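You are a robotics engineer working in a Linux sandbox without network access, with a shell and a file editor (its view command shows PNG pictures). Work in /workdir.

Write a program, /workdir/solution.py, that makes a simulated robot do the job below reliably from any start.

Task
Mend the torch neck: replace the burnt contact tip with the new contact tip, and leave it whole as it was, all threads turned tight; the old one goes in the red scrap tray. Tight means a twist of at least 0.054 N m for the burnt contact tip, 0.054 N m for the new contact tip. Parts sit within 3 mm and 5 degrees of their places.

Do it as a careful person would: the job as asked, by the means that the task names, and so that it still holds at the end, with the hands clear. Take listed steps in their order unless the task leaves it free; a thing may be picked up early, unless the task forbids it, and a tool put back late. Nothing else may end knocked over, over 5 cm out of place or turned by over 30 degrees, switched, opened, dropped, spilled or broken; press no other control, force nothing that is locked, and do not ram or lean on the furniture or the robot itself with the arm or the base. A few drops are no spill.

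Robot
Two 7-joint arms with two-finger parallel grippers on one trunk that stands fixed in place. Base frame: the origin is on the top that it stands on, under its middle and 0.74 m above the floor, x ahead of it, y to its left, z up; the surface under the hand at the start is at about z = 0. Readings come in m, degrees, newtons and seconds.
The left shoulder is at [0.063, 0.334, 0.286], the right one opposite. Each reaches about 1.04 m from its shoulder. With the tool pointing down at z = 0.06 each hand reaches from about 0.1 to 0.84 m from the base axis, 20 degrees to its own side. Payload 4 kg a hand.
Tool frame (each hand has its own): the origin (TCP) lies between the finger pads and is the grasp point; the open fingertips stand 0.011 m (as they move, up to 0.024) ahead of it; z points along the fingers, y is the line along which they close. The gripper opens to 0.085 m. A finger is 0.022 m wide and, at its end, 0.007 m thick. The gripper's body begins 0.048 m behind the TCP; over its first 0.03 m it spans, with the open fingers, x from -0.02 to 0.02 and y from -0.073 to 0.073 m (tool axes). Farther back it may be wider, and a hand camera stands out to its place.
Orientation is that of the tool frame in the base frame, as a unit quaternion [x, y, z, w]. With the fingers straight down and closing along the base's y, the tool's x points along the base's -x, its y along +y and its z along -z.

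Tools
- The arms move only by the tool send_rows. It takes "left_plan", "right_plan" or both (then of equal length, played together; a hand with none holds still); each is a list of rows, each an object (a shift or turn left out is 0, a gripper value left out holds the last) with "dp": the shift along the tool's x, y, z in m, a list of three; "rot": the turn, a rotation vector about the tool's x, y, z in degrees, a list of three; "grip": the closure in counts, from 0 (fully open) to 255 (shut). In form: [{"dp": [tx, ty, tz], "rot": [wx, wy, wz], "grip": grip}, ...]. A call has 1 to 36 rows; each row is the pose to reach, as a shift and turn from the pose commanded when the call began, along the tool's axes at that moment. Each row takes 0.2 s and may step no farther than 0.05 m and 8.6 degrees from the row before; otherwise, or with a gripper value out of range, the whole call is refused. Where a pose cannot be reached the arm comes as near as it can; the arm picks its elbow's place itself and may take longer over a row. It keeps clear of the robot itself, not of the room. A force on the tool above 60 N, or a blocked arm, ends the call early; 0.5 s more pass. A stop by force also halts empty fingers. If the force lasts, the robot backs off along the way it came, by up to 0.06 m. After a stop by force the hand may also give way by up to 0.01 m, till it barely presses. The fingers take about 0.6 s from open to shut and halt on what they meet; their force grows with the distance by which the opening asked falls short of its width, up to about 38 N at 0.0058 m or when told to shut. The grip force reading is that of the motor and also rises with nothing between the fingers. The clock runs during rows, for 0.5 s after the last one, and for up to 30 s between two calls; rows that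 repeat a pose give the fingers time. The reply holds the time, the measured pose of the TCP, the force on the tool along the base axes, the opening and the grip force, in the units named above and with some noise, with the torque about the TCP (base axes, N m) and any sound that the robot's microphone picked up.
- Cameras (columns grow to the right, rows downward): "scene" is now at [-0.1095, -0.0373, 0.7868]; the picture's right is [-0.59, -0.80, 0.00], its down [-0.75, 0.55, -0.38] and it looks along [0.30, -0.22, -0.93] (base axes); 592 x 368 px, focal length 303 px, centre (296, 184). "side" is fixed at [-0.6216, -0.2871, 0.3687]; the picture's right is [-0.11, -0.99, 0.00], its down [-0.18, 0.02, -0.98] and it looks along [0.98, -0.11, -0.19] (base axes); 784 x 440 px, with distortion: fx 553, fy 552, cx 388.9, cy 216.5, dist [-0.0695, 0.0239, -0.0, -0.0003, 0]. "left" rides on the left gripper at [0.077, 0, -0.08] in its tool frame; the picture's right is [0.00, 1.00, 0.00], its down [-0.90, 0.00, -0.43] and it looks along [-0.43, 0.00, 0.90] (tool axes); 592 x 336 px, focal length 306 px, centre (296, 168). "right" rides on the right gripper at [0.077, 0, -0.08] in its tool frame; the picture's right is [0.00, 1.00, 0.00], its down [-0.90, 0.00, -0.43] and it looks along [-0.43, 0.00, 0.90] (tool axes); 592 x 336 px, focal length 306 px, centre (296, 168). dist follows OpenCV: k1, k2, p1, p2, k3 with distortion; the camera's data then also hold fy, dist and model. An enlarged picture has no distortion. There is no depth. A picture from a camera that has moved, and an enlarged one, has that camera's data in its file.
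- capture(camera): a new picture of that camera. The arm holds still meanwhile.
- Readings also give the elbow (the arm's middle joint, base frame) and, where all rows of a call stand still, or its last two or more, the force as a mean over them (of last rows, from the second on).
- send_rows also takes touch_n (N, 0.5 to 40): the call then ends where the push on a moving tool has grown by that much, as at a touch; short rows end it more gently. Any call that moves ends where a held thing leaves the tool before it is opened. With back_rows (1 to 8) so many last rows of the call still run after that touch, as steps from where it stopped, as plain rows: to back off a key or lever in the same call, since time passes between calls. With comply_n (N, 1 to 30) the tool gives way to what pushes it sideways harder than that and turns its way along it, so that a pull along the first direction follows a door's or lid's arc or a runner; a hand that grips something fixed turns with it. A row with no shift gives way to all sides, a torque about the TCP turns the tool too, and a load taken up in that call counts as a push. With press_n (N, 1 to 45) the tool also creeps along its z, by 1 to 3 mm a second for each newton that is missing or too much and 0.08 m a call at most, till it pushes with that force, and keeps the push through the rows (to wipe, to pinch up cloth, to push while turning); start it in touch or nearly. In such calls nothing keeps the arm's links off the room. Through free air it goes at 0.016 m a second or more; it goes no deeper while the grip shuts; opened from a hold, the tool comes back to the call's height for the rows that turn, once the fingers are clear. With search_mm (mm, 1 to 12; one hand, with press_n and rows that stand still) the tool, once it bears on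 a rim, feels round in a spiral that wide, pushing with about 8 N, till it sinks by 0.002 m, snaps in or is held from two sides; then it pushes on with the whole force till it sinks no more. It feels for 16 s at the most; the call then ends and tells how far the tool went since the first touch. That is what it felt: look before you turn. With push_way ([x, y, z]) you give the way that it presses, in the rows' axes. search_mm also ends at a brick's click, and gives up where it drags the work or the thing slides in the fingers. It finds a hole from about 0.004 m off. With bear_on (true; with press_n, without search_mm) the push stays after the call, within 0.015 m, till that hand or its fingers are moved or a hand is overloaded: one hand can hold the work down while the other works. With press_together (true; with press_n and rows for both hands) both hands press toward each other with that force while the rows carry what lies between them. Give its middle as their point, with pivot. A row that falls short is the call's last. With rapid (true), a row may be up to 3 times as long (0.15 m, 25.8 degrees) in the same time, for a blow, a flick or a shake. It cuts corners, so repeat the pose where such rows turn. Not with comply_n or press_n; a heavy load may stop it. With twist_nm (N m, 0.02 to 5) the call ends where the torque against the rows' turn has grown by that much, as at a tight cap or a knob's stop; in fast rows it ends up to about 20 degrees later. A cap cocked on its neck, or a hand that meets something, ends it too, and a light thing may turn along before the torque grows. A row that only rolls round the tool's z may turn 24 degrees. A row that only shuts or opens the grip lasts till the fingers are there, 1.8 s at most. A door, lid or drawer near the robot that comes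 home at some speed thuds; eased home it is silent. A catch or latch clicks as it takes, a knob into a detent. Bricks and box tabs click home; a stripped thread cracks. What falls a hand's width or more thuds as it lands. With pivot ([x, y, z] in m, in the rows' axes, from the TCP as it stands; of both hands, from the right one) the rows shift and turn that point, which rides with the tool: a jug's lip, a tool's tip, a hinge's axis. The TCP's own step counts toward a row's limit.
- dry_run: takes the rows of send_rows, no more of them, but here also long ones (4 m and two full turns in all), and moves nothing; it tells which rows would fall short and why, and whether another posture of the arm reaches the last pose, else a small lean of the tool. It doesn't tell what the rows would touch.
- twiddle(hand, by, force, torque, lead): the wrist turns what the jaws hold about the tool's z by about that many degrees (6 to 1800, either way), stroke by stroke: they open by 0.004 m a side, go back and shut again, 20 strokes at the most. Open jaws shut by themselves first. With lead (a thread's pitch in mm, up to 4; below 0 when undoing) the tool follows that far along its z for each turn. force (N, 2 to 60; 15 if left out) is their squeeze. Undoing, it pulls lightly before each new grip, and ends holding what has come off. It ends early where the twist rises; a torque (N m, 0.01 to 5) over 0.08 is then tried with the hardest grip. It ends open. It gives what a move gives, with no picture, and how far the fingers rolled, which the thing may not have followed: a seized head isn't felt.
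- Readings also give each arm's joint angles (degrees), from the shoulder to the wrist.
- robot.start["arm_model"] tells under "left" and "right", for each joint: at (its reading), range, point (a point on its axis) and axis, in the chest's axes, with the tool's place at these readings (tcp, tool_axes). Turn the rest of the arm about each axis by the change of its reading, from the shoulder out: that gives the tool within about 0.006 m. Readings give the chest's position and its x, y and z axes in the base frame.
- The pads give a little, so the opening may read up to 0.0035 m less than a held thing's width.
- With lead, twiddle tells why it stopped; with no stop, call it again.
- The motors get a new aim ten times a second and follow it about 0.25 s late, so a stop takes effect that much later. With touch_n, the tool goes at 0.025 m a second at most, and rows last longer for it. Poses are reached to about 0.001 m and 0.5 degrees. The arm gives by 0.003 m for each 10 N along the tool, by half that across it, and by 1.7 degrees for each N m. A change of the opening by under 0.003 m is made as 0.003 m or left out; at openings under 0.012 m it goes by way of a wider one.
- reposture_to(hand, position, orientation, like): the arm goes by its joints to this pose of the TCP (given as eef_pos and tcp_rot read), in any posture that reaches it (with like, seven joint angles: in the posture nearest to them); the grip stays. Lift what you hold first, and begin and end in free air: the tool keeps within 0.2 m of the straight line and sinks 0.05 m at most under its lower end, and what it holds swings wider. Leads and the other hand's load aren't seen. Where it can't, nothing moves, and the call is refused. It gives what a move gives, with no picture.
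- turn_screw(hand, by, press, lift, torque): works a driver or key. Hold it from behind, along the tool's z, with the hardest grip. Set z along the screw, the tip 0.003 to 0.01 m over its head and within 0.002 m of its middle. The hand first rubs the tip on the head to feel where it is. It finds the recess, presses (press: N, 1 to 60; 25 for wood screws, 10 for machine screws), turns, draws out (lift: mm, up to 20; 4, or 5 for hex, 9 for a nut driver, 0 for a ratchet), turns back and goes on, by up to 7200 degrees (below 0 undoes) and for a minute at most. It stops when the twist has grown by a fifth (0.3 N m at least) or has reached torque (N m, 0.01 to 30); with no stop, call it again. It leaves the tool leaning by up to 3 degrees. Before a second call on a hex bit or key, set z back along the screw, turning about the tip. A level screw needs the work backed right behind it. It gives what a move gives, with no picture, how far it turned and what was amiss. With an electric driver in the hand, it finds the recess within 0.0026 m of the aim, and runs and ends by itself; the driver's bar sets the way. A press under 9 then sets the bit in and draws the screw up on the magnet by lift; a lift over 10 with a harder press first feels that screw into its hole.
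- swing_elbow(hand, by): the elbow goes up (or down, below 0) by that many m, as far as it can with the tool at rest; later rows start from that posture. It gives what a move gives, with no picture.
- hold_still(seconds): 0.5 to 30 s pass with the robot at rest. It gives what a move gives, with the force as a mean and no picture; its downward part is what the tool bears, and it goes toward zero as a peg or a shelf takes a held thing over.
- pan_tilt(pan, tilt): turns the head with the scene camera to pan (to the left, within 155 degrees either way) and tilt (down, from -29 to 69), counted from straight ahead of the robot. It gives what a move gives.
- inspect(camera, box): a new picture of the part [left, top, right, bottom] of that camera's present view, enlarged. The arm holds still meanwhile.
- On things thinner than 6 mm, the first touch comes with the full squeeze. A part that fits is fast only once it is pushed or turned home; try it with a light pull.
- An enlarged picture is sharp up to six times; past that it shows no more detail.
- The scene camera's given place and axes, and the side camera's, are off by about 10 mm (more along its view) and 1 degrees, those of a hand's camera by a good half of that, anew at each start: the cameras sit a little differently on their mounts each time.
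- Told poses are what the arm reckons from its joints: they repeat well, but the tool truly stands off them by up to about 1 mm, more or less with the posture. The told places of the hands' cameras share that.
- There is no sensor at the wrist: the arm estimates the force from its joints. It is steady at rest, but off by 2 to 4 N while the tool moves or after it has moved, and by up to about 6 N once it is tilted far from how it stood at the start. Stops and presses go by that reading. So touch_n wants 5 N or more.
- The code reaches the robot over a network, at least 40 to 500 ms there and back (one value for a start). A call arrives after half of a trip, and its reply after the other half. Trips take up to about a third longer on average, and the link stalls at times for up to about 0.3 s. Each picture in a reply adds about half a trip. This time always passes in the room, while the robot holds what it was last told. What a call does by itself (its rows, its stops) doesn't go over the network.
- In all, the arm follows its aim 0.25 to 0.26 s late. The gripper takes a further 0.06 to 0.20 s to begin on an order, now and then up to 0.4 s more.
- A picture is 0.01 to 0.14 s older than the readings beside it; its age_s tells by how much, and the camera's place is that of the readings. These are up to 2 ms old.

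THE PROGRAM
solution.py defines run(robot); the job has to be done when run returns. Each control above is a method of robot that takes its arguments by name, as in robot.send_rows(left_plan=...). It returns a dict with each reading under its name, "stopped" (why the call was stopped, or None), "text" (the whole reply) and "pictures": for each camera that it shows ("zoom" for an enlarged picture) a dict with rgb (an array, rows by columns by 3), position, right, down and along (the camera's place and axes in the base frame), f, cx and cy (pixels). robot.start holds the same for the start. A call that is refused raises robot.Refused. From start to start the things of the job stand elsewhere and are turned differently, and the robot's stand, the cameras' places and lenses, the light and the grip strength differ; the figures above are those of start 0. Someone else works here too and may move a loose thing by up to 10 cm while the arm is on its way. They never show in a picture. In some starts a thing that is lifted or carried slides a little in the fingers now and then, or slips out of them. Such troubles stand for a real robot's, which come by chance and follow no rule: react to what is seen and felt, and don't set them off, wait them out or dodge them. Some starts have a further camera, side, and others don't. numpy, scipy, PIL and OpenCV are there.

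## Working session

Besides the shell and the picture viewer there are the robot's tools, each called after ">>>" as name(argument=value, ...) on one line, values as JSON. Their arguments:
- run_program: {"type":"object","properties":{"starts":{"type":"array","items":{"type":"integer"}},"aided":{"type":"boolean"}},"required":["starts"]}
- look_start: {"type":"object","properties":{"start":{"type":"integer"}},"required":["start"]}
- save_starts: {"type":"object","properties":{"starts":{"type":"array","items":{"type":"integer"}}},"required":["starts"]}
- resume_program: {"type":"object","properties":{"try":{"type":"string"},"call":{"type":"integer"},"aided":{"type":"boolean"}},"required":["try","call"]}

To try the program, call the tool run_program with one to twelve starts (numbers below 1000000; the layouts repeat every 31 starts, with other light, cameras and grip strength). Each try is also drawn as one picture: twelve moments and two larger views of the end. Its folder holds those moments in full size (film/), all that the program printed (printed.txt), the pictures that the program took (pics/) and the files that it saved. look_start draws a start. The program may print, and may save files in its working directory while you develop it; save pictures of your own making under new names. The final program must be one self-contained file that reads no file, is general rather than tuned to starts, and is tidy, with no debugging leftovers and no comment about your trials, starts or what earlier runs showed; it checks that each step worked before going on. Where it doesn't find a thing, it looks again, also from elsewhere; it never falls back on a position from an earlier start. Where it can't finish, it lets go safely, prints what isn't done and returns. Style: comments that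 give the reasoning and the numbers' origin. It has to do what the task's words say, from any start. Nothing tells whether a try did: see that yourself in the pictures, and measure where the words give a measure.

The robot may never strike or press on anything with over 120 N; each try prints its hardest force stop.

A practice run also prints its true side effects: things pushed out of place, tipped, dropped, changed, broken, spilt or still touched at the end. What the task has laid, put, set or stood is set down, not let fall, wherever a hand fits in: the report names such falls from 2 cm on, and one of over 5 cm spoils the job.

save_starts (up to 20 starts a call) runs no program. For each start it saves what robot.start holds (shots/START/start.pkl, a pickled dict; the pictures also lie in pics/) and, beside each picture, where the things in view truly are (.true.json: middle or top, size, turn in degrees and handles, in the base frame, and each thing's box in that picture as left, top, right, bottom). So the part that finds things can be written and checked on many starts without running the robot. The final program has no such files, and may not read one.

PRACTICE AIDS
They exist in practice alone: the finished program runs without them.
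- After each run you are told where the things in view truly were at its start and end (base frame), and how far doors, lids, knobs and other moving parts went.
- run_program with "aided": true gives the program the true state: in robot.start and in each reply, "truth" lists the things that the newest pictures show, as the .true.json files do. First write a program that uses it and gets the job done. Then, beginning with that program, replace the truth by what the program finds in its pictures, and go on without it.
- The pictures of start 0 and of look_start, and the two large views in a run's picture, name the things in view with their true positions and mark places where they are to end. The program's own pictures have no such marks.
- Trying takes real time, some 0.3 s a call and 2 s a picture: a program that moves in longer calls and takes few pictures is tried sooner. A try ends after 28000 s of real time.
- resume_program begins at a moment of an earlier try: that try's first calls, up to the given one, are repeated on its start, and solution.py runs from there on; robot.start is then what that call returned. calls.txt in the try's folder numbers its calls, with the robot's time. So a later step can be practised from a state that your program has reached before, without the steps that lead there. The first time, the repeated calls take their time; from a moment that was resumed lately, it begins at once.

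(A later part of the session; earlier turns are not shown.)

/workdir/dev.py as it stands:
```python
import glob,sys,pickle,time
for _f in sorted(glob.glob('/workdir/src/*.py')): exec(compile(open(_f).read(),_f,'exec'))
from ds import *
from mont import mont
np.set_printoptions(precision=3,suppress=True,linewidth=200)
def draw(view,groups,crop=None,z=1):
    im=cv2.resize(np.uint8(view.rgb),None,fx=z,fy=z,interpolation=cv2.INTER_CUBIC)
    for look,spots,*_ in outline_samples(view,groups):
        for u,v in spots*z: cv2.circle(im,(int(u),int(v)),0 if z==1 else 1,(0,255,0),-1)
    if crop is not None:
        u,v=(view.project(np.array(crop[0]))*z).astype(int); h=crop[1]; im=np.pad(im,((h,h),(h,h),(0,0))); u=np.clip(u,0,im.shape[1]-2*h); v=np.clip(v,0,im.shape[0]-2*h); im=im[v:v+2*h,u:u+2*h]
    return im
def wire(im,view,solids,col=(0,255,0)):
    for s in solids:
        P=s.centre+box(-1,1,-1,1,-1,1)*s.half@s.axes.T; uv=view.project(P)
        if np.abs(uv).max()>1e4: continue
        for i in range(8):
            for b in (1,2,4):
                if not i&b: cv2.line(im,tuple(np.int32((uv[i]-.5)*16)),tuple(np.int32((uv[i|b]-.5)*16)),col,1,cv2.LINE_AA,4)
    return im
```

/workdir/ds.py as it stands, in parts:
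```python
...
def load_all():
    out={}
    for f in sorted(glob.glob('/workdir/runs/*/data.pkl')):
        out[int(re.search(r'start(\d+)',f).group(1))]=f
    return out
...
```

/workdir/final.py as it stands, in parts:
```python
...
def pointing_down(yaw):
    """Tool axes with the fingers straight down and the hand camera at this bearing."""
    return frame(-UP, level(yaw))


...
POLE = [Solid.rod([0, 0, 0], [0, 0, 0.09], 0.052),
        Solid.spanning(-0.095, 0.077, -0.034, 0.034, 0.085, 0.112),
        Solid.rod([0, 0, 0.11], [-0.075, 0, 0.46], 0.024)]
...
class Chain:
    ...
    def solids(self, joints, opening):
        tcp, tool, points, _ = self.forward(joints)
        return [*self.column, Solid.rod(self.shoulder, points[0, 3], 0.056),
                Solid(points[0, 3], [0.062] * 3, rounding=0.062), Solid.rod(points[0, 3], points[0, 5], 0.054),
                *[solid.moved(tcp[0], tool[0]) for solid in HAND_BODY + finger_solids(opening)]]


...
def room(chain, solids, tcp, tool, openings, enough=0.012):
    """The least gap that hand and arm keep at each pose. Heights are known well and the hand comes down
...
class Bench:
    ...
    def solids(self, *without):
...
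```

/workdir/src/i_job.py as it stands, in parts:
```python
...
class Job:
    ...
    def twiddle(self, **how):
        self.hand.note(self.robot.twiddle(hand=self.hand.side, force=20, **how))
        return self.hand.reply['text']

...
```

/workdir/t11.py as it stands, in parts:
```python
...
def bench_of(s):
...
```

View /workdir/runs/019_start66/film.png

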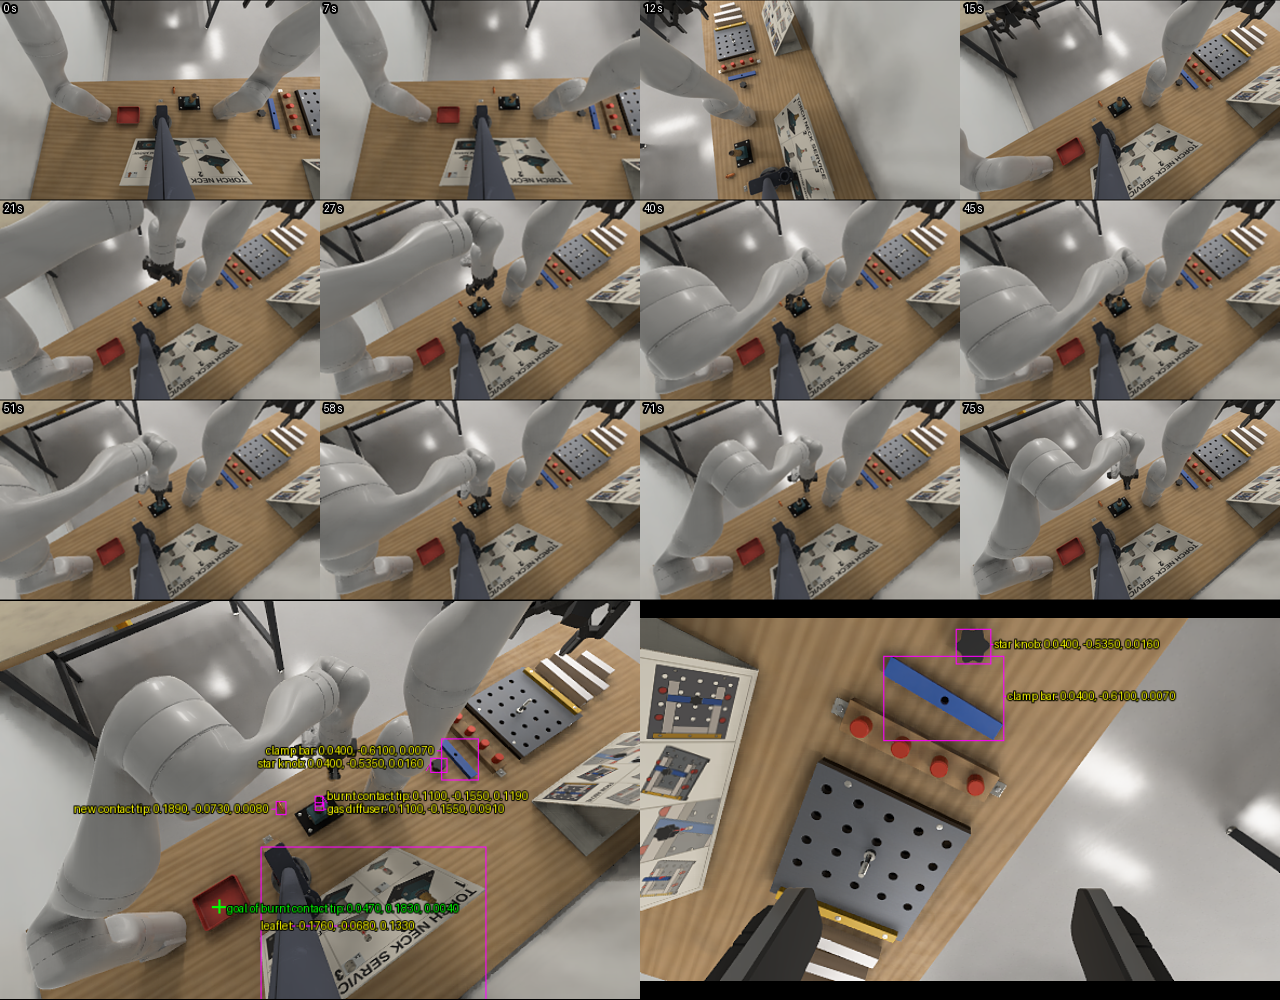

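```bash
cd /workdir && cat runs/019_start66/printed.txt | cut -c1-200 | sed -n 45,75p; ls runs/019_start66 runs/019_start66/film; grep -h twiddle runs/*/calls.txt | cut -c1-200 | head -30
```

```text
  [30] capture left
> sight new contact tip
  [32] inspect left
   fit new contact tip 1 [ 0.1879 -0.0734  0.0074] tilt 97.3 to -179 sup 0.93 moved [ 0.  -0.  -0.1] TRUE [0.189, -0.073, 0.008] 98
< sight 0.7 
< locate 1.1 
> take_off_nozzle
> take_upright nozzle
> take nozzle
  [33] 45s send_rows 1 {} [ 0.1533 -0.1096  0.1272] [ 12.7 -12.4  59.9] w 0.0445 F [-0.8, 0.3, 1.5] q [ 104   40   28   90   -4   64 -138]
> go
  [35] 48s send_rows 5 {} [ 0.1096 -0.1556  0.1889] [ 0.3 -0.5 60. ] w 0.0445 F [0.4, 1.1, 0.7] q [  99   31   24   89  -13   63 -133]
< go 0.5 True
> look_again nozzle
  [37] inspect left
   fit nozzle 1 [ 0.1094 -0.1546  0.1032] tilt 0.0 to 51 sup 1.0 moved [0.  0.5 0.2] TRUE [0.11, -0.155, 0.103] 0
   fit nozzle 1 [ 0.1094 -0.1546  0.1033] tilt 0.0 to 49 sup 1.0 moved [0.  0.  0.1] TRUE [0.11, -0.155, 0.103] 0
< look_again 0.0 True
  [38] 51s send_rows 5 {} [ 0.1086 -0.1546  0.1637] [ 0.1  0.2 60.1] w 0.0445 F [-0.5, 0.1, 1.1] q [  98   33   23   91  -14   59 -132]
  [39] 58s send_rows 28 {'touch_n': 8} [ 0.1092 -0.1547  0.1089] [ 0.1  0.2 60.1] w 0.0445 F [0.2, 0.7, 1.7] q [  98   38   22   95  -17   51 -129]
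  [40] 59s send_rows 1 {} [ 0.1094 -0.1551  0.1091] [-0.3  0.5 60.1] w 0.0301 F [-1.0, 0.9, 2.0] q [  98   37   22   95  -18   51 -129]
< take 0.6 
< take_upright 0.6 
  [41] 61s send_rows 5 {} [ 0.1097 -0.1549  0.1295] [-0.3  0.5 60.1] w 0.0301 F [0.7, 0.7, -1.2] q [  98   36   23   94  -17   54 -129] heard: pop
  [42] 63s send_rows 4 {} [ 0.1092 -0.155   0.1972] [-0.4  0.4 60.1] w 0.0301 F [0.6, 0.7, -0.5] q [  99   30   24   89  -14   64 -132]
> set_down
> neck_holds new contact tip
< neck_holds 0.1 
> go
  [44] 67s send_rows 7 {} [ 0.1806 -0.2451  0.0734] [ 0.3 -0.1 60. ] w 0.0301 F [0.1, 0.2, -0.5] q [  89   52   21   73  -19   59 -125]
< go 0.5 True
runs/019_start66:
calls.txt
film
film.png
pics
printed.txt
solution.py

runs/019_start66/film:
00_0s.png
01_7s.png
02_12s.png
03_15s.png
04_21s.png
05_27s.png
06_40s.png
07_45s.png
08_51s.png
09_58s.png
10_71s.png
11_75s.png
42 101.1 s twiddle
42 73.4 s twiddle
45 94.2 s twiddle
48 112.9 s twiddle
51 148.1 s twiddle
54 184.3 s twiddle
57 203.4 s twiddle
42 73.4 s twiddle
45 94.2 s twiddle
48 112.9 s twiddle
51 148.1 s twiddle
54 184.3 s twiddle
57 203.4 s twiddle
42 73.4 s twiddle
45 94.2 s twiddle
48 112.9 s twiddle
51 148.1 s twiddle
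54 184.3 s twiddle
57 203.4 s twiddle
65 220.7 s twiddle
68 236.3 s twiddle
71 251.8 s twiddle
74 267.2 s twiddle
77 283.4 s twiddle
80 292.6 s twiddle
83 308.6 s twiddle
86 324.1 s twiddle
89 333.3 s twiddle
92 348.9 s twiddle
95 364.8 s twiddle
```

```bash
cd /workdir && grep -h -i "rolled" runs/*/printed.txt | cut -c1-330 | head -40; for d in $(grep -l twiddle runs/*/solution.py); do echo $d; grep -n "twiddle" $d | head -3 | cut -c1-200; done 2>/dev/null | head -50
```

```text
tw t 101.1 p [ 0.16   -0.1043  0.1381] z [ 0.003  0.001 -1.   ] yaw -45.3 F [-1.3  0.5  0. ] M [-0.06 -0.07  0.01] w 0.0192 gf 0.1 q [ 75  30  -3 101   2  49 -34] fingers rolled: -270.0 strokes: 3
tw-60 t 73.4 p [ 0.16   -0.1042  0.1369] z [ 0.002 -0.001 -1.   ] yaw 105.0 F [-0.3  0.2  0.1] M [-0.02 -0.01 -0.01] w 0.0192 gf 0.1 q [ 103   33   39  102  -25   53 -158] fingers rolled: -60.0 strokes: 1
tw-90 t 94.2 p [ 0.1603 -0.1033  0.1374] z [ 0.  0. -1.] yaw 74.8 F [-2.3 -0.2 -1.2] M [ 0.09 -0.16 -0.05] w 0.0189 gf 0.0 q [  97   31   29  102  -19   52 -134] fingers rolled: -90.0 strokes: 2
tw-130 t 112.9 p [ 0.1601 -0.1038  0.1377] z [ 0.     0.003 -1.   ] yaw 85.1 F [-1.7  0.8 -0.1] M [-0.07 -0.15 -0.02] w 0.0189 gf 0.0 q [  97   31   30  102  -19   52 -144] fingers rolled: -130.0 strokes: 2
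tw-360 t 148.1 p [ 0.1601 -0.1039  0.1398] z [ 0.001 -0.004 -1.   ] yaw 85.6 F [-0.5 -0.3 -0.6] M [ 0.18  0.04 -0.07] w 0.0189 gf 0.1 q [  96   31   28  102  -18   51 -146] fingers rolled: -360.0 strokes: 3
tw-360 t 184.3 p [ 0.16   -0.1037  0.1418] z [ 0.007  0.001 -1.   ] yaw 85.1 F [-2.1 -0.5  0.6] M [ 0.1  -0.21 -0.08] w 0.0189 gf 0.0 q [  94   30   24  102  -15   51 -148] fingers rolled: -360.0 strokes: 3
tw-360 t 203.4 p [ 0.1599 -0.1039  0.1472] z [ 0.008  0.002 -1.   ] yaw 115.1 F [-0.7 -0.4  0.2] M [ 0.07  0.02 -0.12] w 0.0124 gf 28.9 q [ 103   32   38  102  -23   54 -170] fingers rolled: -210.0 strokes: 2 stopped: it has come off its thread and is still held
tw t 220.7 p [ 0.1594 -0.1039  0.1417] z [-0.002  0.    -1.   ] yaw -10.0 F [-1.8  0.1  0.2] M [ 0.06 -0.12 -0.06] w 0.0192 gf 0.1 q [ 89  30  18 101 -12  51 -56] fingers rolled: 90.0 strokes: 2
tw t 236.3 p [ 0.1599 -0.104   0.1414] z [ 0.004 -0.006 -1.   ] yaw -8.9 F [-1.  -0.5  0. ] M [ 0.16 -0.01 -0.01] w 0.0192 gf 0.0 q [ 87  29  14 102  -9  50 -60] fingers rolled: 90.0 strokes: 2
tw t 251.8 p [ 0.1609 -0.1045  0.1415] z [-0.006  0.002 -1.   ] yaw -8.9 F [-1.  -0.3 -0.1] M [ 0.14 -0.04  0.02] w 0.0192 gf 0.1 q [ 83  29  10 101  -6  50 -62] fingers rolled: 90.0 strokes: 2
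tw t 267.2 p [ 0.1592 -0.1042  0.1412] z [ 0.002 -0.004 -1.   ] yaw -8.9 F [-1.4 -0.9 -0.7] M [ 0.16 -0.16 -0.03] w 0.0192 gf 0.0 q [ 87  29  14 102  -9  50 -60] fingers rolled: 90.0 strokes: 2
tw t 283.4 p [ 0.1597 -0.104   0.1405] z [ 0.006 -0.004 -1.   ] yaw -8.6 F [-0.9 -0.4  1. ] M [ 0.1  -0.16 -0.03] w 0.0192 gf 0.0 q [ 84  29  10 102  -6  50 -62] fingers rolled: 90.0 strokes: 2
tw t 292.6 p [ 0.1593 -0.1039  0.14  ] z [-0.004  0.    -1.   ] yaw -10.2 F [-1.3 -0.3  1.6] M [ 0.11 -0.02 -0.08] w 0.0192 gf 0.1 q [ 92  30  22 102 -14  51 -53] fingers rolled: 90.0 strokes: 2
tw t 308.6 p [ 0.1597 -0.1041  0.1398] z [ 0.004 -0.    -1.   ] yaw -8.7 F [-0.9  0.   0.5] M [ 0.17 -0.09  0.05] w 0.0192 gf 0.0 q [ 84  29   9 102  -6  50 -63] fingers rolled: 90.0 strokes: 2
tw t 324.1 p [ 0.1595 -0.1042  0.1398] z [ 0.004 -0.006 -1.   ] yaw -9.2 F [-0.2 -0.3  0.3] M [ 0.1   0.12 -0.06] w 0.0192 gf 0.0 q [ 87  29  15 102  -9  50 -59] fingers rolled: 90.0 strokes: 2
tw t 333.3 p [ 0.1602 -0.1042  0.1392] z [ 0.004  0.004 -1.   ] yaw -9.8 F [-1.7  0.4  0.5] M [ 0.1  -0.15 -0.05] w 0.0192 gf 0.0 q [ 93  30  24 102 -15  51 -53] fingers rolled: 90.0 strokes: 2
tw t 348.9 p [ 0.1594 -0.1041  0.1388] z [-0.002  0.    -1.   ] yaw -8.8 F [-1.4  1.   0. ] M [-0.18 -0.09 -0.04] w 0.0192 gf 0.1 q [ 86  30  14 102  -9  50 -60] fingers rolled: 90.0 strokes: 2
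tw t 364.8 p [ 0.1597 -0.1041  0.1379] z [-0.002 -0.006 -1.   ] yaw -9.4 F [ 0.1 -0.8  0.1] M [ 0.11  0.12 -0.13] w 0.0192 gf 0.0 q [ 84  29  10 102  -7  49 -61] fingers rolled: 90.0 strokes: 2
tw t 387.3 p [ 0.1602 -0.1043  0.1369] z [ 0.001  0.002 -1.   ] yaw 29.0 F [-2.  -1.1  1.5] M [ 0.16 -0.21  0.  ] w 0.0189 gf 0.1 q [ 93  31  24 102 -15  51 -92] fingers rolled: 55.0 strokes: 3 stopped: the twist at the wrist rose to the torque asked for
tq 0.08 t 407.3 p [ 0.1599 -0.1046  0.1371] z [ 0.001 -0.002 -1.   ] yaw 76.7 F [-1.8  0.   0.3] M [ 0.07 -0.15 -0.07] w 0.0189 gf 0.1 q [ 103   33   38  102  -25   53 -130] fingers rolled: 1.0 strokes: 3 stopped: the twist at the wrist rose to the torque asked for
tq 0.1 t 419.1 p [ 0.16   -0.1044  0.1372] z [-0.    -0.003 -1.   ] yaw 77.2 F [-1.2 -1.   0. ] M [ 0.29 -0.04 -0.06] w 0.0189 gf 0.0 q [ 102   33   38  102  -25   53 -131] fingers rolled: 2.0 strokes: 2 stopped: the twist at the wrist rose to the torque asked for
tq 0.15 t 429.6 p [ 0.1598 -0.1042  0.137 ] z [ 0.002 -0.    -1.   ] yaw -10.0 F [-1.5 -0.8 -0.4] M [ 0.06 -0.21 -0.06] w 0.0192 gf 0.1 q [ 79  30   4 101  -2  49 -65] fingers rolled: 90.0 strokes: 2
tq 0.2 t 447.1 p [ 0.16   -0.1043  0.1367] z [ 0.002  0.002 -1.   ] yaw -8.8 F [-0.9 -0.2 -0.9] M [ 0.13 -0.05 -0.13] w 0.0192 gf 0.1 q [ 81  30   6 101  -4  49 -64] fingers rolled: 90.0 strokes: 2
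tq 0.3 t 462.6 p [ 0.1606 -0.1042  0.1364] z [-0.004 -0.004 -1.   ] yaw -9.1 F [-0.7 -0.8  0.1] M [0.21 0.   0.07] w 0.0192 gf 0.1 q [ 86  30  14 102 -10  50 -59] fingers rolled: 90.0 strokes: 2
tq 0.5 t 477.9 p [ 0.1601 -0.104   0.1361] z [ 0.004 -0.002 -1.   ] yaw -8.6 F [-0.2 -1.   1.5] M [ 0.26  0.03 -0.12] w 0.0192 gf 0.1 q [ 85  30  12 102  -8  49 -61] fingers rolled: 90.0 strokes: 2
{'stopped': None, 'time_s': 477.9, 'left_eef_pos': [0.1601, -0.104, 0.1361], 'left_tcp_rot': [0.997, -0.075, 0.002, 0.001], 'left_ft_force': [-0.2, -1.0, 1.5], 'left_mean force': [-0.52, -0.88, 1.21], 'left_moment': [0.26, 0.03, -0.12], 'left_gripper_width': 0.0192, 'left_grasp_force': 0.1, 'left_joint angles': [85.3, 29.6, 11.9
  [55] 157s twiddle 0 {'hand': 'left', 'force': 20, 'by': -1800, 'lead': -1.5} [ 0.0254 -0.1809  0.142 ] [ -0.1   0.6 -49.9] w 0.0189 F [0.1, 1.5, 1.8] q [ 92  36  -2  87   0  56 -44] fingers rolled: -940.0 strokes: 6
runs/009_start10/solution.py
104:        r=L.read(robot.twiddle(hand='left',by=-270,lead=-1.5,force=20)); L.sync(); L.log('tw'); ptruth(sidezoom(robot,T+[0,0,0.12],0.03),('burnt contact tip',))
runs/010_start10/solution.py
104:        r=L.read(robot.twiddle(hand='left',by=by,lead=-1.5,force=20)); L.sync(); L.log('tw%d'%by); ptruth(sidezoom(robot,T+[0,0,0.12],0.03),('burnt contact tip',))
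runs/012_start10/solution.py
107:        r=L.read(robot.twiddle(hand='left',by=90,lead=1.5,force=20,torque=0.08)); L.sync(); L.log('tw'); ptruth(L.shot(),B)
111:        r=L.read(robot.twiddle(hand='left',by=90,lead=1.5,force=20,torque=tq)); L.sync(); L.log('tq %g'%tq); ptruth(L.shot(),B)
runs/017_start62/solution.py
1558:    def twiddle(self, **how):
1559:        self.hand.note(self.robot.twiddle(hand=self.hand.side, force=20, **how))
1569:        if 'come off its thread' not in self.twiddle(by=-1800, lead=-PITCH_MM) or not hand.grasp(OLD_TIP, hold):
runs/017_start66/solution.py
1558:    def twiddle(self, **how):
1559:        self.hand.note(self.robot.twiddle(hand=self.hand.side, force=20, **how))
1569:        if 'come off its thread' not in self.twiddle(by=-1800, lead=-PITCH_MM) or not hand.grasp(OLD_TIP, hold):
runs/019_start62/solution.py
1551:    def twiddle(self, **how):
1552:        self.hand.note(self.robot.twiddle(hand=self.hand.side, force=20, **how))
1562:        if 'come off its thread' not in self.twiddle(by=-1800, lead=-PITCH_MM) or not hand.grasp(OLD_TIP, hold):
runs/019_start66/solution.py
1551:    def twiddle(self, **how):
1552:        self.hand.note(self.robot.twiddle(hand=self.hand.side, force=20, **how))
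1562:        if 'come off its thread' not in self.twiddle(by=-1800, lead=-PITCH_MM) or not hand.grasp(OLD_TIP, hold):
```

View /workdir/runs/019_start62/film.png

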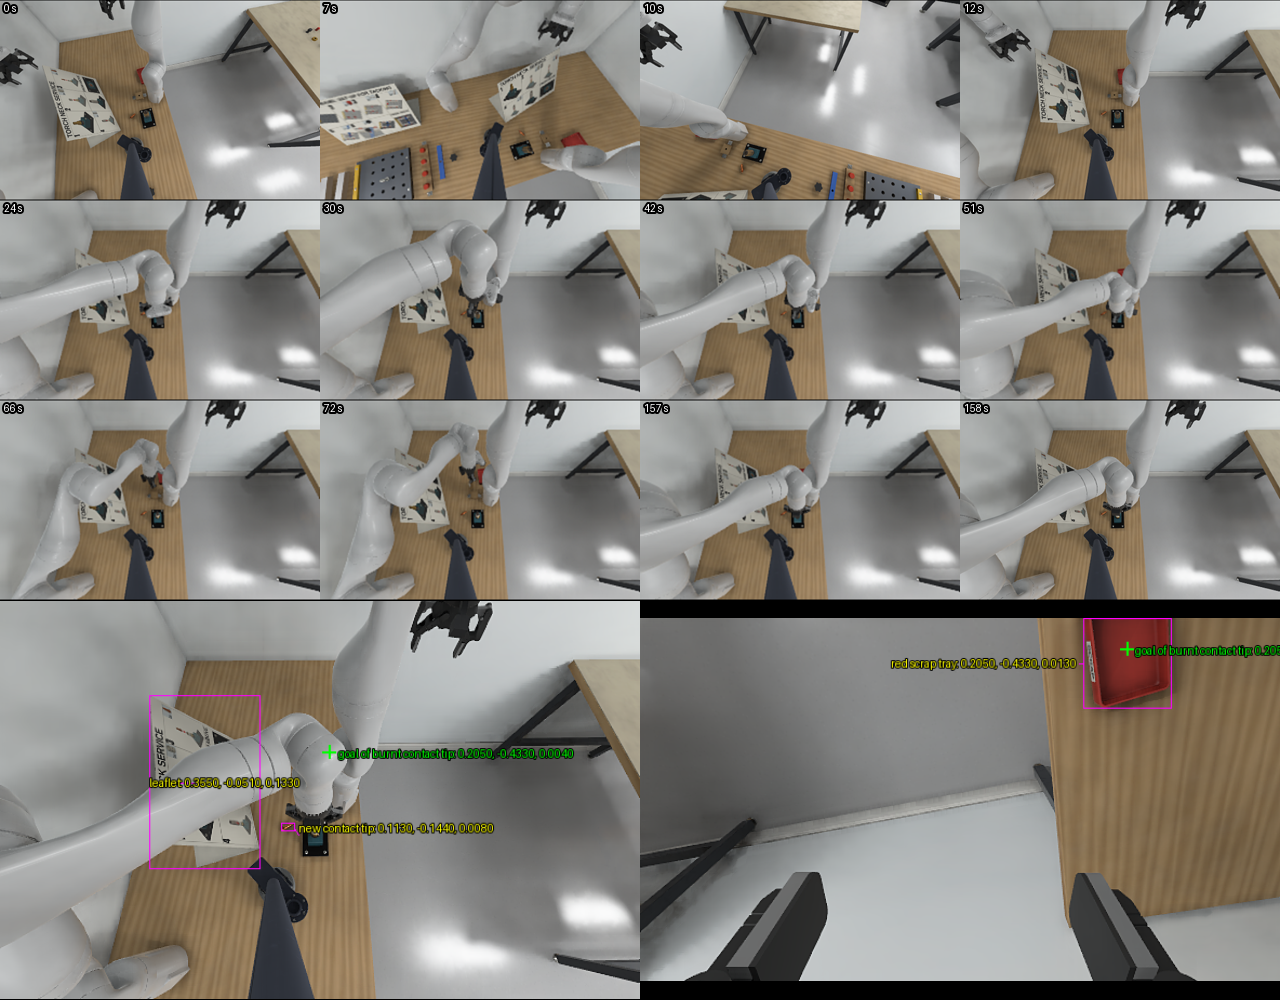

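```bash
cd /workdir && sed -n 92,110p runs/010_start10/solution.py | cut -c1-220; sed -n 98,113p runs/012_start10/solution.py | cut -c1-220; cat t11.py | head -40; cat t9.py | head -40
```

```text
    for t in r.get('truth',[]):
        if t['name'] in names: print('    ',t['name'],t.get('centre'),t['yaw'],t.get('tilt'))
def sidezoom(robot,P,half=0.05,cam='side'):
    c=robot.capture(camera=cam)['pictures'][cam]
    d=np.asarray(P)-c['position']; z=d@c['along']; u=c['cx']+c['f']*(d@c['right'])/z; v=c['cy']+c['f']*(d@c['down'])/z; h=c['f']*half/z
    return robot.inspect(camera=cam,box=[int(u-h),int(v-h),int(u+h),int(v+h)])
def run(robot):
    L=Arm(robot,'left')
    T=np.array([0.16,-0.105,0])
    L.move(T+[0,0,0.18],down(45),grip=counts(0.03))
    L.move(T+[0,0,0.1365],step=0.015); L.still(); L.log('at'); L.shot()
    for by in (-60,-90,-130,-360,-360,-360,-360,-360):
        r=L.read(robot.twiddle(hand='left',by=by,lead=-1.5,force=20)); L.sync(); L.log('tw%d'%by); ptruth(sidezoom(robot,T+[0,0,0.12],0.03),('burnt contact tip',))
        if L.w<0.014: break
    L.move(L.p+[0,0,0.03],step=0.005); L.log('up'); L.shot(); ptruth(sidezoom(robot,T+[0,0,0.12],0.03))
def run(robot):
    L=Arm(robot,'left')
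    T=np.array([0.16,-0.1045,0])
    B=('burnt contact tip',)
    L.move(T+[0,0,0.16],down(45))
    L.move(T+[0,0,0.135],step=0.002,touch_n=5); L.log('touch')
    L.grip(counts(0.02))
    for k in range(20):
        L.move([T[0],T[1],L.mp[2]],down(80),turn=20)
        r=L.read(robot.twiddle(hand='left',by=90,lead=1.5,force=20,torque=0.08)); L.sync(); L.log('tw'); ptruth(L.shot(),B)
        if 'stopped:' in r['text']: break
    for tq in (0.08,0.1,0.15,0.2,0.3,0.5):
        L.move([T[0],T[1],L.mp[2]],down(80),turn=20)
        r=L.read(robot.twiddle(hand='left',by=90,lead=1.5,force=20,torque=tq)); L.sync(); L.log('tq %g'%tq); ptruth(L.shot(),B)
    print({k:v for k,v in r.items() if k not in('truth','text')})
from t3 import *
tips=pickle.load(open('tips.pkl','rb')); cal=pickle.load(open('cal.pkl','rb'))
def bench_of(s):
    d=get(s); th=d['truth']; st=pickle.load(open(f'shots/{s%31}/start.pkl','rb')); KL,KR=Chain(st,'left'),Chain(st,'right')
    T=th['torch nozzle']; b=Bench(); b.clamp=cl=np.array([*T['centre'][:2],T['yaw']]); b.holder=np.array([*(place(np.array([.16,.02,0]),cl)[:2]),cl[2]+90])
    right=KR.solids(np.radians([-90,-5,0,95,0,90,0]),.085); b.robot=POLE+HEAD+right; b.tray=np.array([*th['scrap']['top'][:2],th['scrap']['yaw']])
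    if 'leaflet' in th:
        L=th['leaflet']; b.leaflet=np.array([*(np.array(L['centre'])-.0965*level(L['yaw']+90))[:2],L['yaw']])
    b.wall_off(KL.solids(np.radians(st['left_joint angles']),.085))
    tint=bench_tint(d['log'][0]['cam']); b.overviews=[View(d['log'][0]['cam'],tint)]+hviews(d,(2,4,6),cal[s][:6])
    b.map_spots(KL.column+KR.column); return KL,b
def plan_img(b,K,extra=(),pts=()):
    g=pose_grid([.1,-.15],.45,.003,[0.]); n=int(np.sqrt(len(g))); im=np.full((n,n,3),40,np.uint8)
    for z,c in((.3,(90,90,120)),(.1,(130,130,160)),(.003,(200,200,200))):
        im[(np.min([q.distance(g+z*UP) for q in b.solids()+K.column],0)<0).reshape(n,n)]=c
    px=lambda P:tuple(np.int32((np.array(P[:2])-g[0,:2])/.003))
    for p in b.spots: cv2.circle(im,px(p),1,(160,110,40),-1)
    for a,e,c in extra: cv2.line(im,px(a),px(e),c,1); cv2.circle(im,px(a),3,c,-1)
    return np.ascontiguousarray(im[::-1])
if __name__=='__main__':
  ims=[]; S=sorted(load_all())
  for s in S:
    t=time.time(); K,b=bench_of(s); goal=NEW_TIP.standing(b.clamp,TIP_LOOSE)
    H=[h for h in slanted_holds(NEW_TIP) if best_turns(K,b.solids(),h,goal)[0][0]>.012]
    st=list(itertools.islice(staging_poses(K,b,NEW_TIP,H[:4],tips[s][0]),3000))
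    print(s,s%31,len(b.spots),[round(h.slant) for h in H],len(st),[(p[0][:2],round(bearing(p[1])),round(g*1e3)) for p,g in st[:1]],round(time.time()-t,1),flush=True)
    ims.append(plan_img(b,K,[(tips[s][0],tips[s][0]+.04*tips[s][1],(255,0,0))]+[(p[0],p[0]+.08*p[1],(0,255,0)) for p,g in st[:1]]))
  mont(ims,'v/a.png',6,0.85,[str(s) for s in S])
from dev import *
tips=pickle.load(open('tips.pkl','rb'))
def world(s):
    d=get(s); th=d['truth']; st=pickle.load(open(f'shots/{s%31}/start.pkl','rb')); KL,KR=Chain(st,'left'),Chain(st,'right')
    T=th['torch nozzle']; cl=np.array([*T['centre'][:2],T['yaw']]); ho=[*(place(np.array([.16,.02,0]),cl)[:2]),cl[2]+90]
    S=[BENCH]+POLE+HEAD+KR.solids(np.radians([-90,-5,0,95,0,90,0]),.085)+[q.placed(cl) for q in CLAMP+NECK]+[q.placed(ho) for q in HOLDER]
    S+=[q.placed([*th['scrap']['top'][:2],th['scrap']['yaw']]) for q in TRAY]
    if 'leaflet' in th:
        L=th['leaflet']; S+=[q.placed([*(np.array(L['centre'])-.0965*level(L['yaw']+90))[:2],L['yaw']]) for q in LEAFLET]
    return KL,S,cl,th
if __name__=='__main__':
  for h in slanted_holds(NEW_TIP)[::4]+lifting_holds(NEW_TIP)[:48:8]+[top_hold(NEW_TIP),top_hold(NOZZLE)]: print(round(h.slant),h.tcp*1e3,h.opening,round(h.grade*1e3,1))
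  for s in sorted(load_all()):
    t=time.time(); K,S,cl,th=world(s); c,a=tips[s]; c=c.copy(); 
    if th['new contact tip']['tilt']==98: c,a=NEW_TIP.lying(c,bearing(a),round(c[2]-.008,2))
    goal=NEW_TIP.standing(cl,TIP_LOOSE); F=spun_frames(goal,10); P=spun_frames((c,a))
    neck=[hold_room(K,S,h,goal[0],F,.03) for h in slanted_holds(NEW_TIP)[::4]]
    S2=S+NOZZLE.solids_at(NOZZLE.standing(cl,NOZZLE_SEAT))
    pick=[hold_room(K,S,h,c,P).max() for h in slanted_holds(NEW_TIP)]
    def best(S):
        lift=[hold_room(K,S,h,c,P) for h in lifting_holds(NEW_TIP)]; r=np.array([l.max() for l in lift]); i=r[:48].argmax(); j=48+r[48:].argmax()
        return f'side {r[i]*1e3:.1f}@{lifting_holds(NEW_TIP)[i].slant:.0f}/{lift[i].argmax()} end {r[j]*1e3:.1f}/{lift[j].argmax()}'
    print(s,s%31,'neck',(np.max(neck,1)*1e3).astype(int),'az',np.argmax(neck,1)[[1,4,7]]*10,'pick',(np.reshape(pick,(-1,4)).max(1)*1e3).clip(-1,99).astype(int),best(S),'| nozzle on',best(S2),round(time.time()-t,1),flush=True)
```

```bash
cd /workdir && cat > t12.py <<'EOF'
from t11 import *
for s in sorted(load_all(),key=lambda s:s%31):
    K,b=bench_of(s); yaws=np.arange(0,360,10); tools=np.array([pointing_down(y) for y in yaws]); tcp=np.tile([*b.clamp[:2],.1365],(36,1))
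    g=room(K,b.solids(),tcp,tools,[.022],.05); b.robot=POLE; g2=room(K,b.solids(),tcp,tools,[.022],.05)
    print(s%31,b.clamp,round(g.min()*1e3),yaws[g.argmin()],'w/o right',round(g2.min()*1e3),yaws[g2.argmin()])
EOF
python3 t12.py
cat > solution.py <<'EOF'
import numpy as np
from scipy.spatial.transform import Rotation
np.set_printoptions(precision=4, suppress=True, linewidth=200)
def run(robot):
    r = robot.hold_still(seconds=0.5)
    R0 = Rotation.from_quat(r['left_tcp_rot'])
    def show(tag, r):
        R = Rotation.from_quat(r['left_tcp_rot']); x = R.as_matrix()[:,0]
        print(tag, round(r['time_s'],1), r['left_eef_pos'], round(np.degrees(np.arctan2(x[1],x[0]))), r['left_gripper_width'], np.round(r['left_joint angles']), r['text'][r['text'].find('fingers rolled'):].replace('\n',' ')[:150] if 'fingers' in r['text'] else '')
    for by in (-120,-120,-170,-170,-120,-120,-120,-120,-120,-120,-120,-120):
        r = robot.twiddle(hand='left', by=by, lead=-1.5, force=20); show(by, r)
        if 'stopped:' in r['text']: break
        R = Rotation.from_quat(r['left_tcp_rot']); a = (R.inv()*R0).as_rotvec(degrees=True)
        n = int(np.ceil(abs(a[2])/23))
        r = robot.send_rows(left_plan=[{'rot':[0,0,a[2]*(i+1)/n]} for i in range(n)])
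    print([ (t['name'],t['centre']) for t in r.get('truth',[]) if 'centre' in t])
EOF
```

```text
0 [  0.025  -0.18  -45.   ] -13 270 w/o right 38 0
1 [ 0.11  -0.155 90.   ] 15 240 w/o right 38 20
2 [  0.025  -0.18  -45.   ] -13 270 w/o right 38 0
3 [  0.025  -0.18  -45.   ] -13 270 w/o right 38 0
4 [ 0.11  -0.155 90.   ] 15 240 w/o right 38 20
5 [  0.025  -0.18  -45.   ] -13 270 w/o right 38 0
6 [ 0.11  -0.155 90.   ] 15 240 w/o right 38 20
7 [  0.025  -0.18  -45.   ] -13 270 w/o right 38 0
8 [  0.025  -0.18  -45.   ] -13 270 w/o right 38 0
9 [  0.025  -0.18  -45.   ] -13 270 w/o right 38 0
10 [ 0.16  -0.105 90.   ] 38 70 w/o right 38 70
11 [ 0.11  -0.155 90.   ] 15 240 w/o right 38 20
12 [ 0.11  -0.155 90.   ] 15 240 w/o right 38 20
13 [  0.025  -0.18  -45.   ] -13 270 w/o right 38 0
14 [  0.025  -0.18  -45.   ] -13 270 w/o right 38 0
15 [  0.025  -0.18  -45.   ] -13 270 w/o right 38 0
16 [  0.025  -0.18  -45.   ] -13 270 w/o right 38 0
17 [  0.025  -0.18  -45.   ] -13 270 w/o right 38 0
18 [ 0.11  -0.155 90.   ] 15 240 w/o right 38 20
19 [  0.025  -0.18  -45.   ] -13 270 w/o right 38 0
20 [  0.025  -0.18  -45.   ] -13 270 w/o right 38 0
21 [  0.025  -0.18  -45.   ] -13 270 w/o right 38 0
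22 [ 0.11  -0.205 90.   ] -22 210 w/o right 38 20
23 [  0.025  -0.18  -45.   ] -13 270 w/o right 38 0
24 [ 0.11  -0.055 90.   ] 17 170 w/o right 17 170
25 [ 0.11  -0.155 90.   ] 15 240 w/o right 38 20
27 [ 0.11  -0.105 90.   ] 38 0 w/o right 38 0
28 [ 0.11  -0.205 90.   ] -23 210 w/o right 38 20
29 [  0.025  -0.18  -45.   ] -13 270 w/o right 38 0
30 [ 0.11  -0.155 90.   ] 15 240 w/o right 38 20
```

>>> resume_program(try="019_start62", call=54)

```text
start 62: the program ran to its end; ended at 201 s after 18 calls; force stops 0; side effects: tn burnt is still touched; picture: runs/020_start62/film.png
truly, at the start (base frame, m): new contact tip middle [0.113, -0.144, 0.008], turned -159.0 degrees; torch nozzle middle [0.025, -0.18, 0.103], turned -45.0 degrees; scrap top [0.205, -0.433, 0.004], turned -39.0 degrees; leaflet middle [0.355, -0.051, 0.133], turned -28.0 degrees; red scrap tray middle [0.205, -0.433, 0.013], turned -39.0 degrees
truly, at the end (base frame, m): new contact tip middle [0.113, -0.144, 0.008], turned -159.0 degrees; torch nozzle middle [0.214, -0.31, 0.039], turned -5.0 degrees; scrap top [0.205, -0.433, 0.004], turned -39.0 degrees; red scrap tray middle [0.205, -0.433, 0.013], turned -39.0 degrees; leaflet middle [0.355, -0.051, 0.133], turned -28.0 degrees; star knob middle [-0.194, 0.138, 0.016], turned -45.0 degrees
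-120 95.2 [0.025, -0.1806, 0.1372] -150 0.0189 [91. 37. -4. 87.  3. 56. 54.] fingers rolled: -120.0 strokes: 2
-120 107.7 [0.0251, -0.1806, 0.1377] -150 0.0189 [ 62.  52. -61.  86.  47.  70.  20.] fingers rolled: -120.0 strokes: 2
-170 121.9 [0.0251, -0.18, 0.1385] -100 0.0189 [ 66.  47. -50.  86.  38.  65. -24.] fingers rolled: -170.0 strokes: 2
-170 136.8 [0.0251, -0.1807, 0.1392] -100 0.0189 [ 68.  45. -47.  86.  35.  63. -21.] fingers rolled: -170.0 strokes: 2
-120 150.7 [0.0249, -0.1807, 0.1398] -150 0.0189 [ 64.  49. -56.  86.  43.  68.  23.] fingers rolled: -120.0 strokes: 2
-120 163.7 [0.0252, -0.1807, 0.1403] -150 0.0189 [ 63.  50. -57.  86.  44.  68.  22.] fingers rolled: -120.0 strokes: 2
-120 176.8 [0.0252, -0.1803, 0.1415] -150 0.0189 [ 63.  51. -59.  86.  45.  70.  21.] fingers rolled: -120.0 strokes: 2
-120 190.1 [0.0254, -0.1801, 0.1422] -150 0.0189 [ 61.  53. -64.  86.  49.  72.  19.] fingers rolled: -120.0 strokes: 2
-120 201.2 [0.0258, -0.1806, 0.1478] -150 0.0124 [ 62.  51. -61.  85.  46.  71.  21.] fingers rolled: -120.0 strokes: 2 stopped: it has come off its thread and is still held
[]
```

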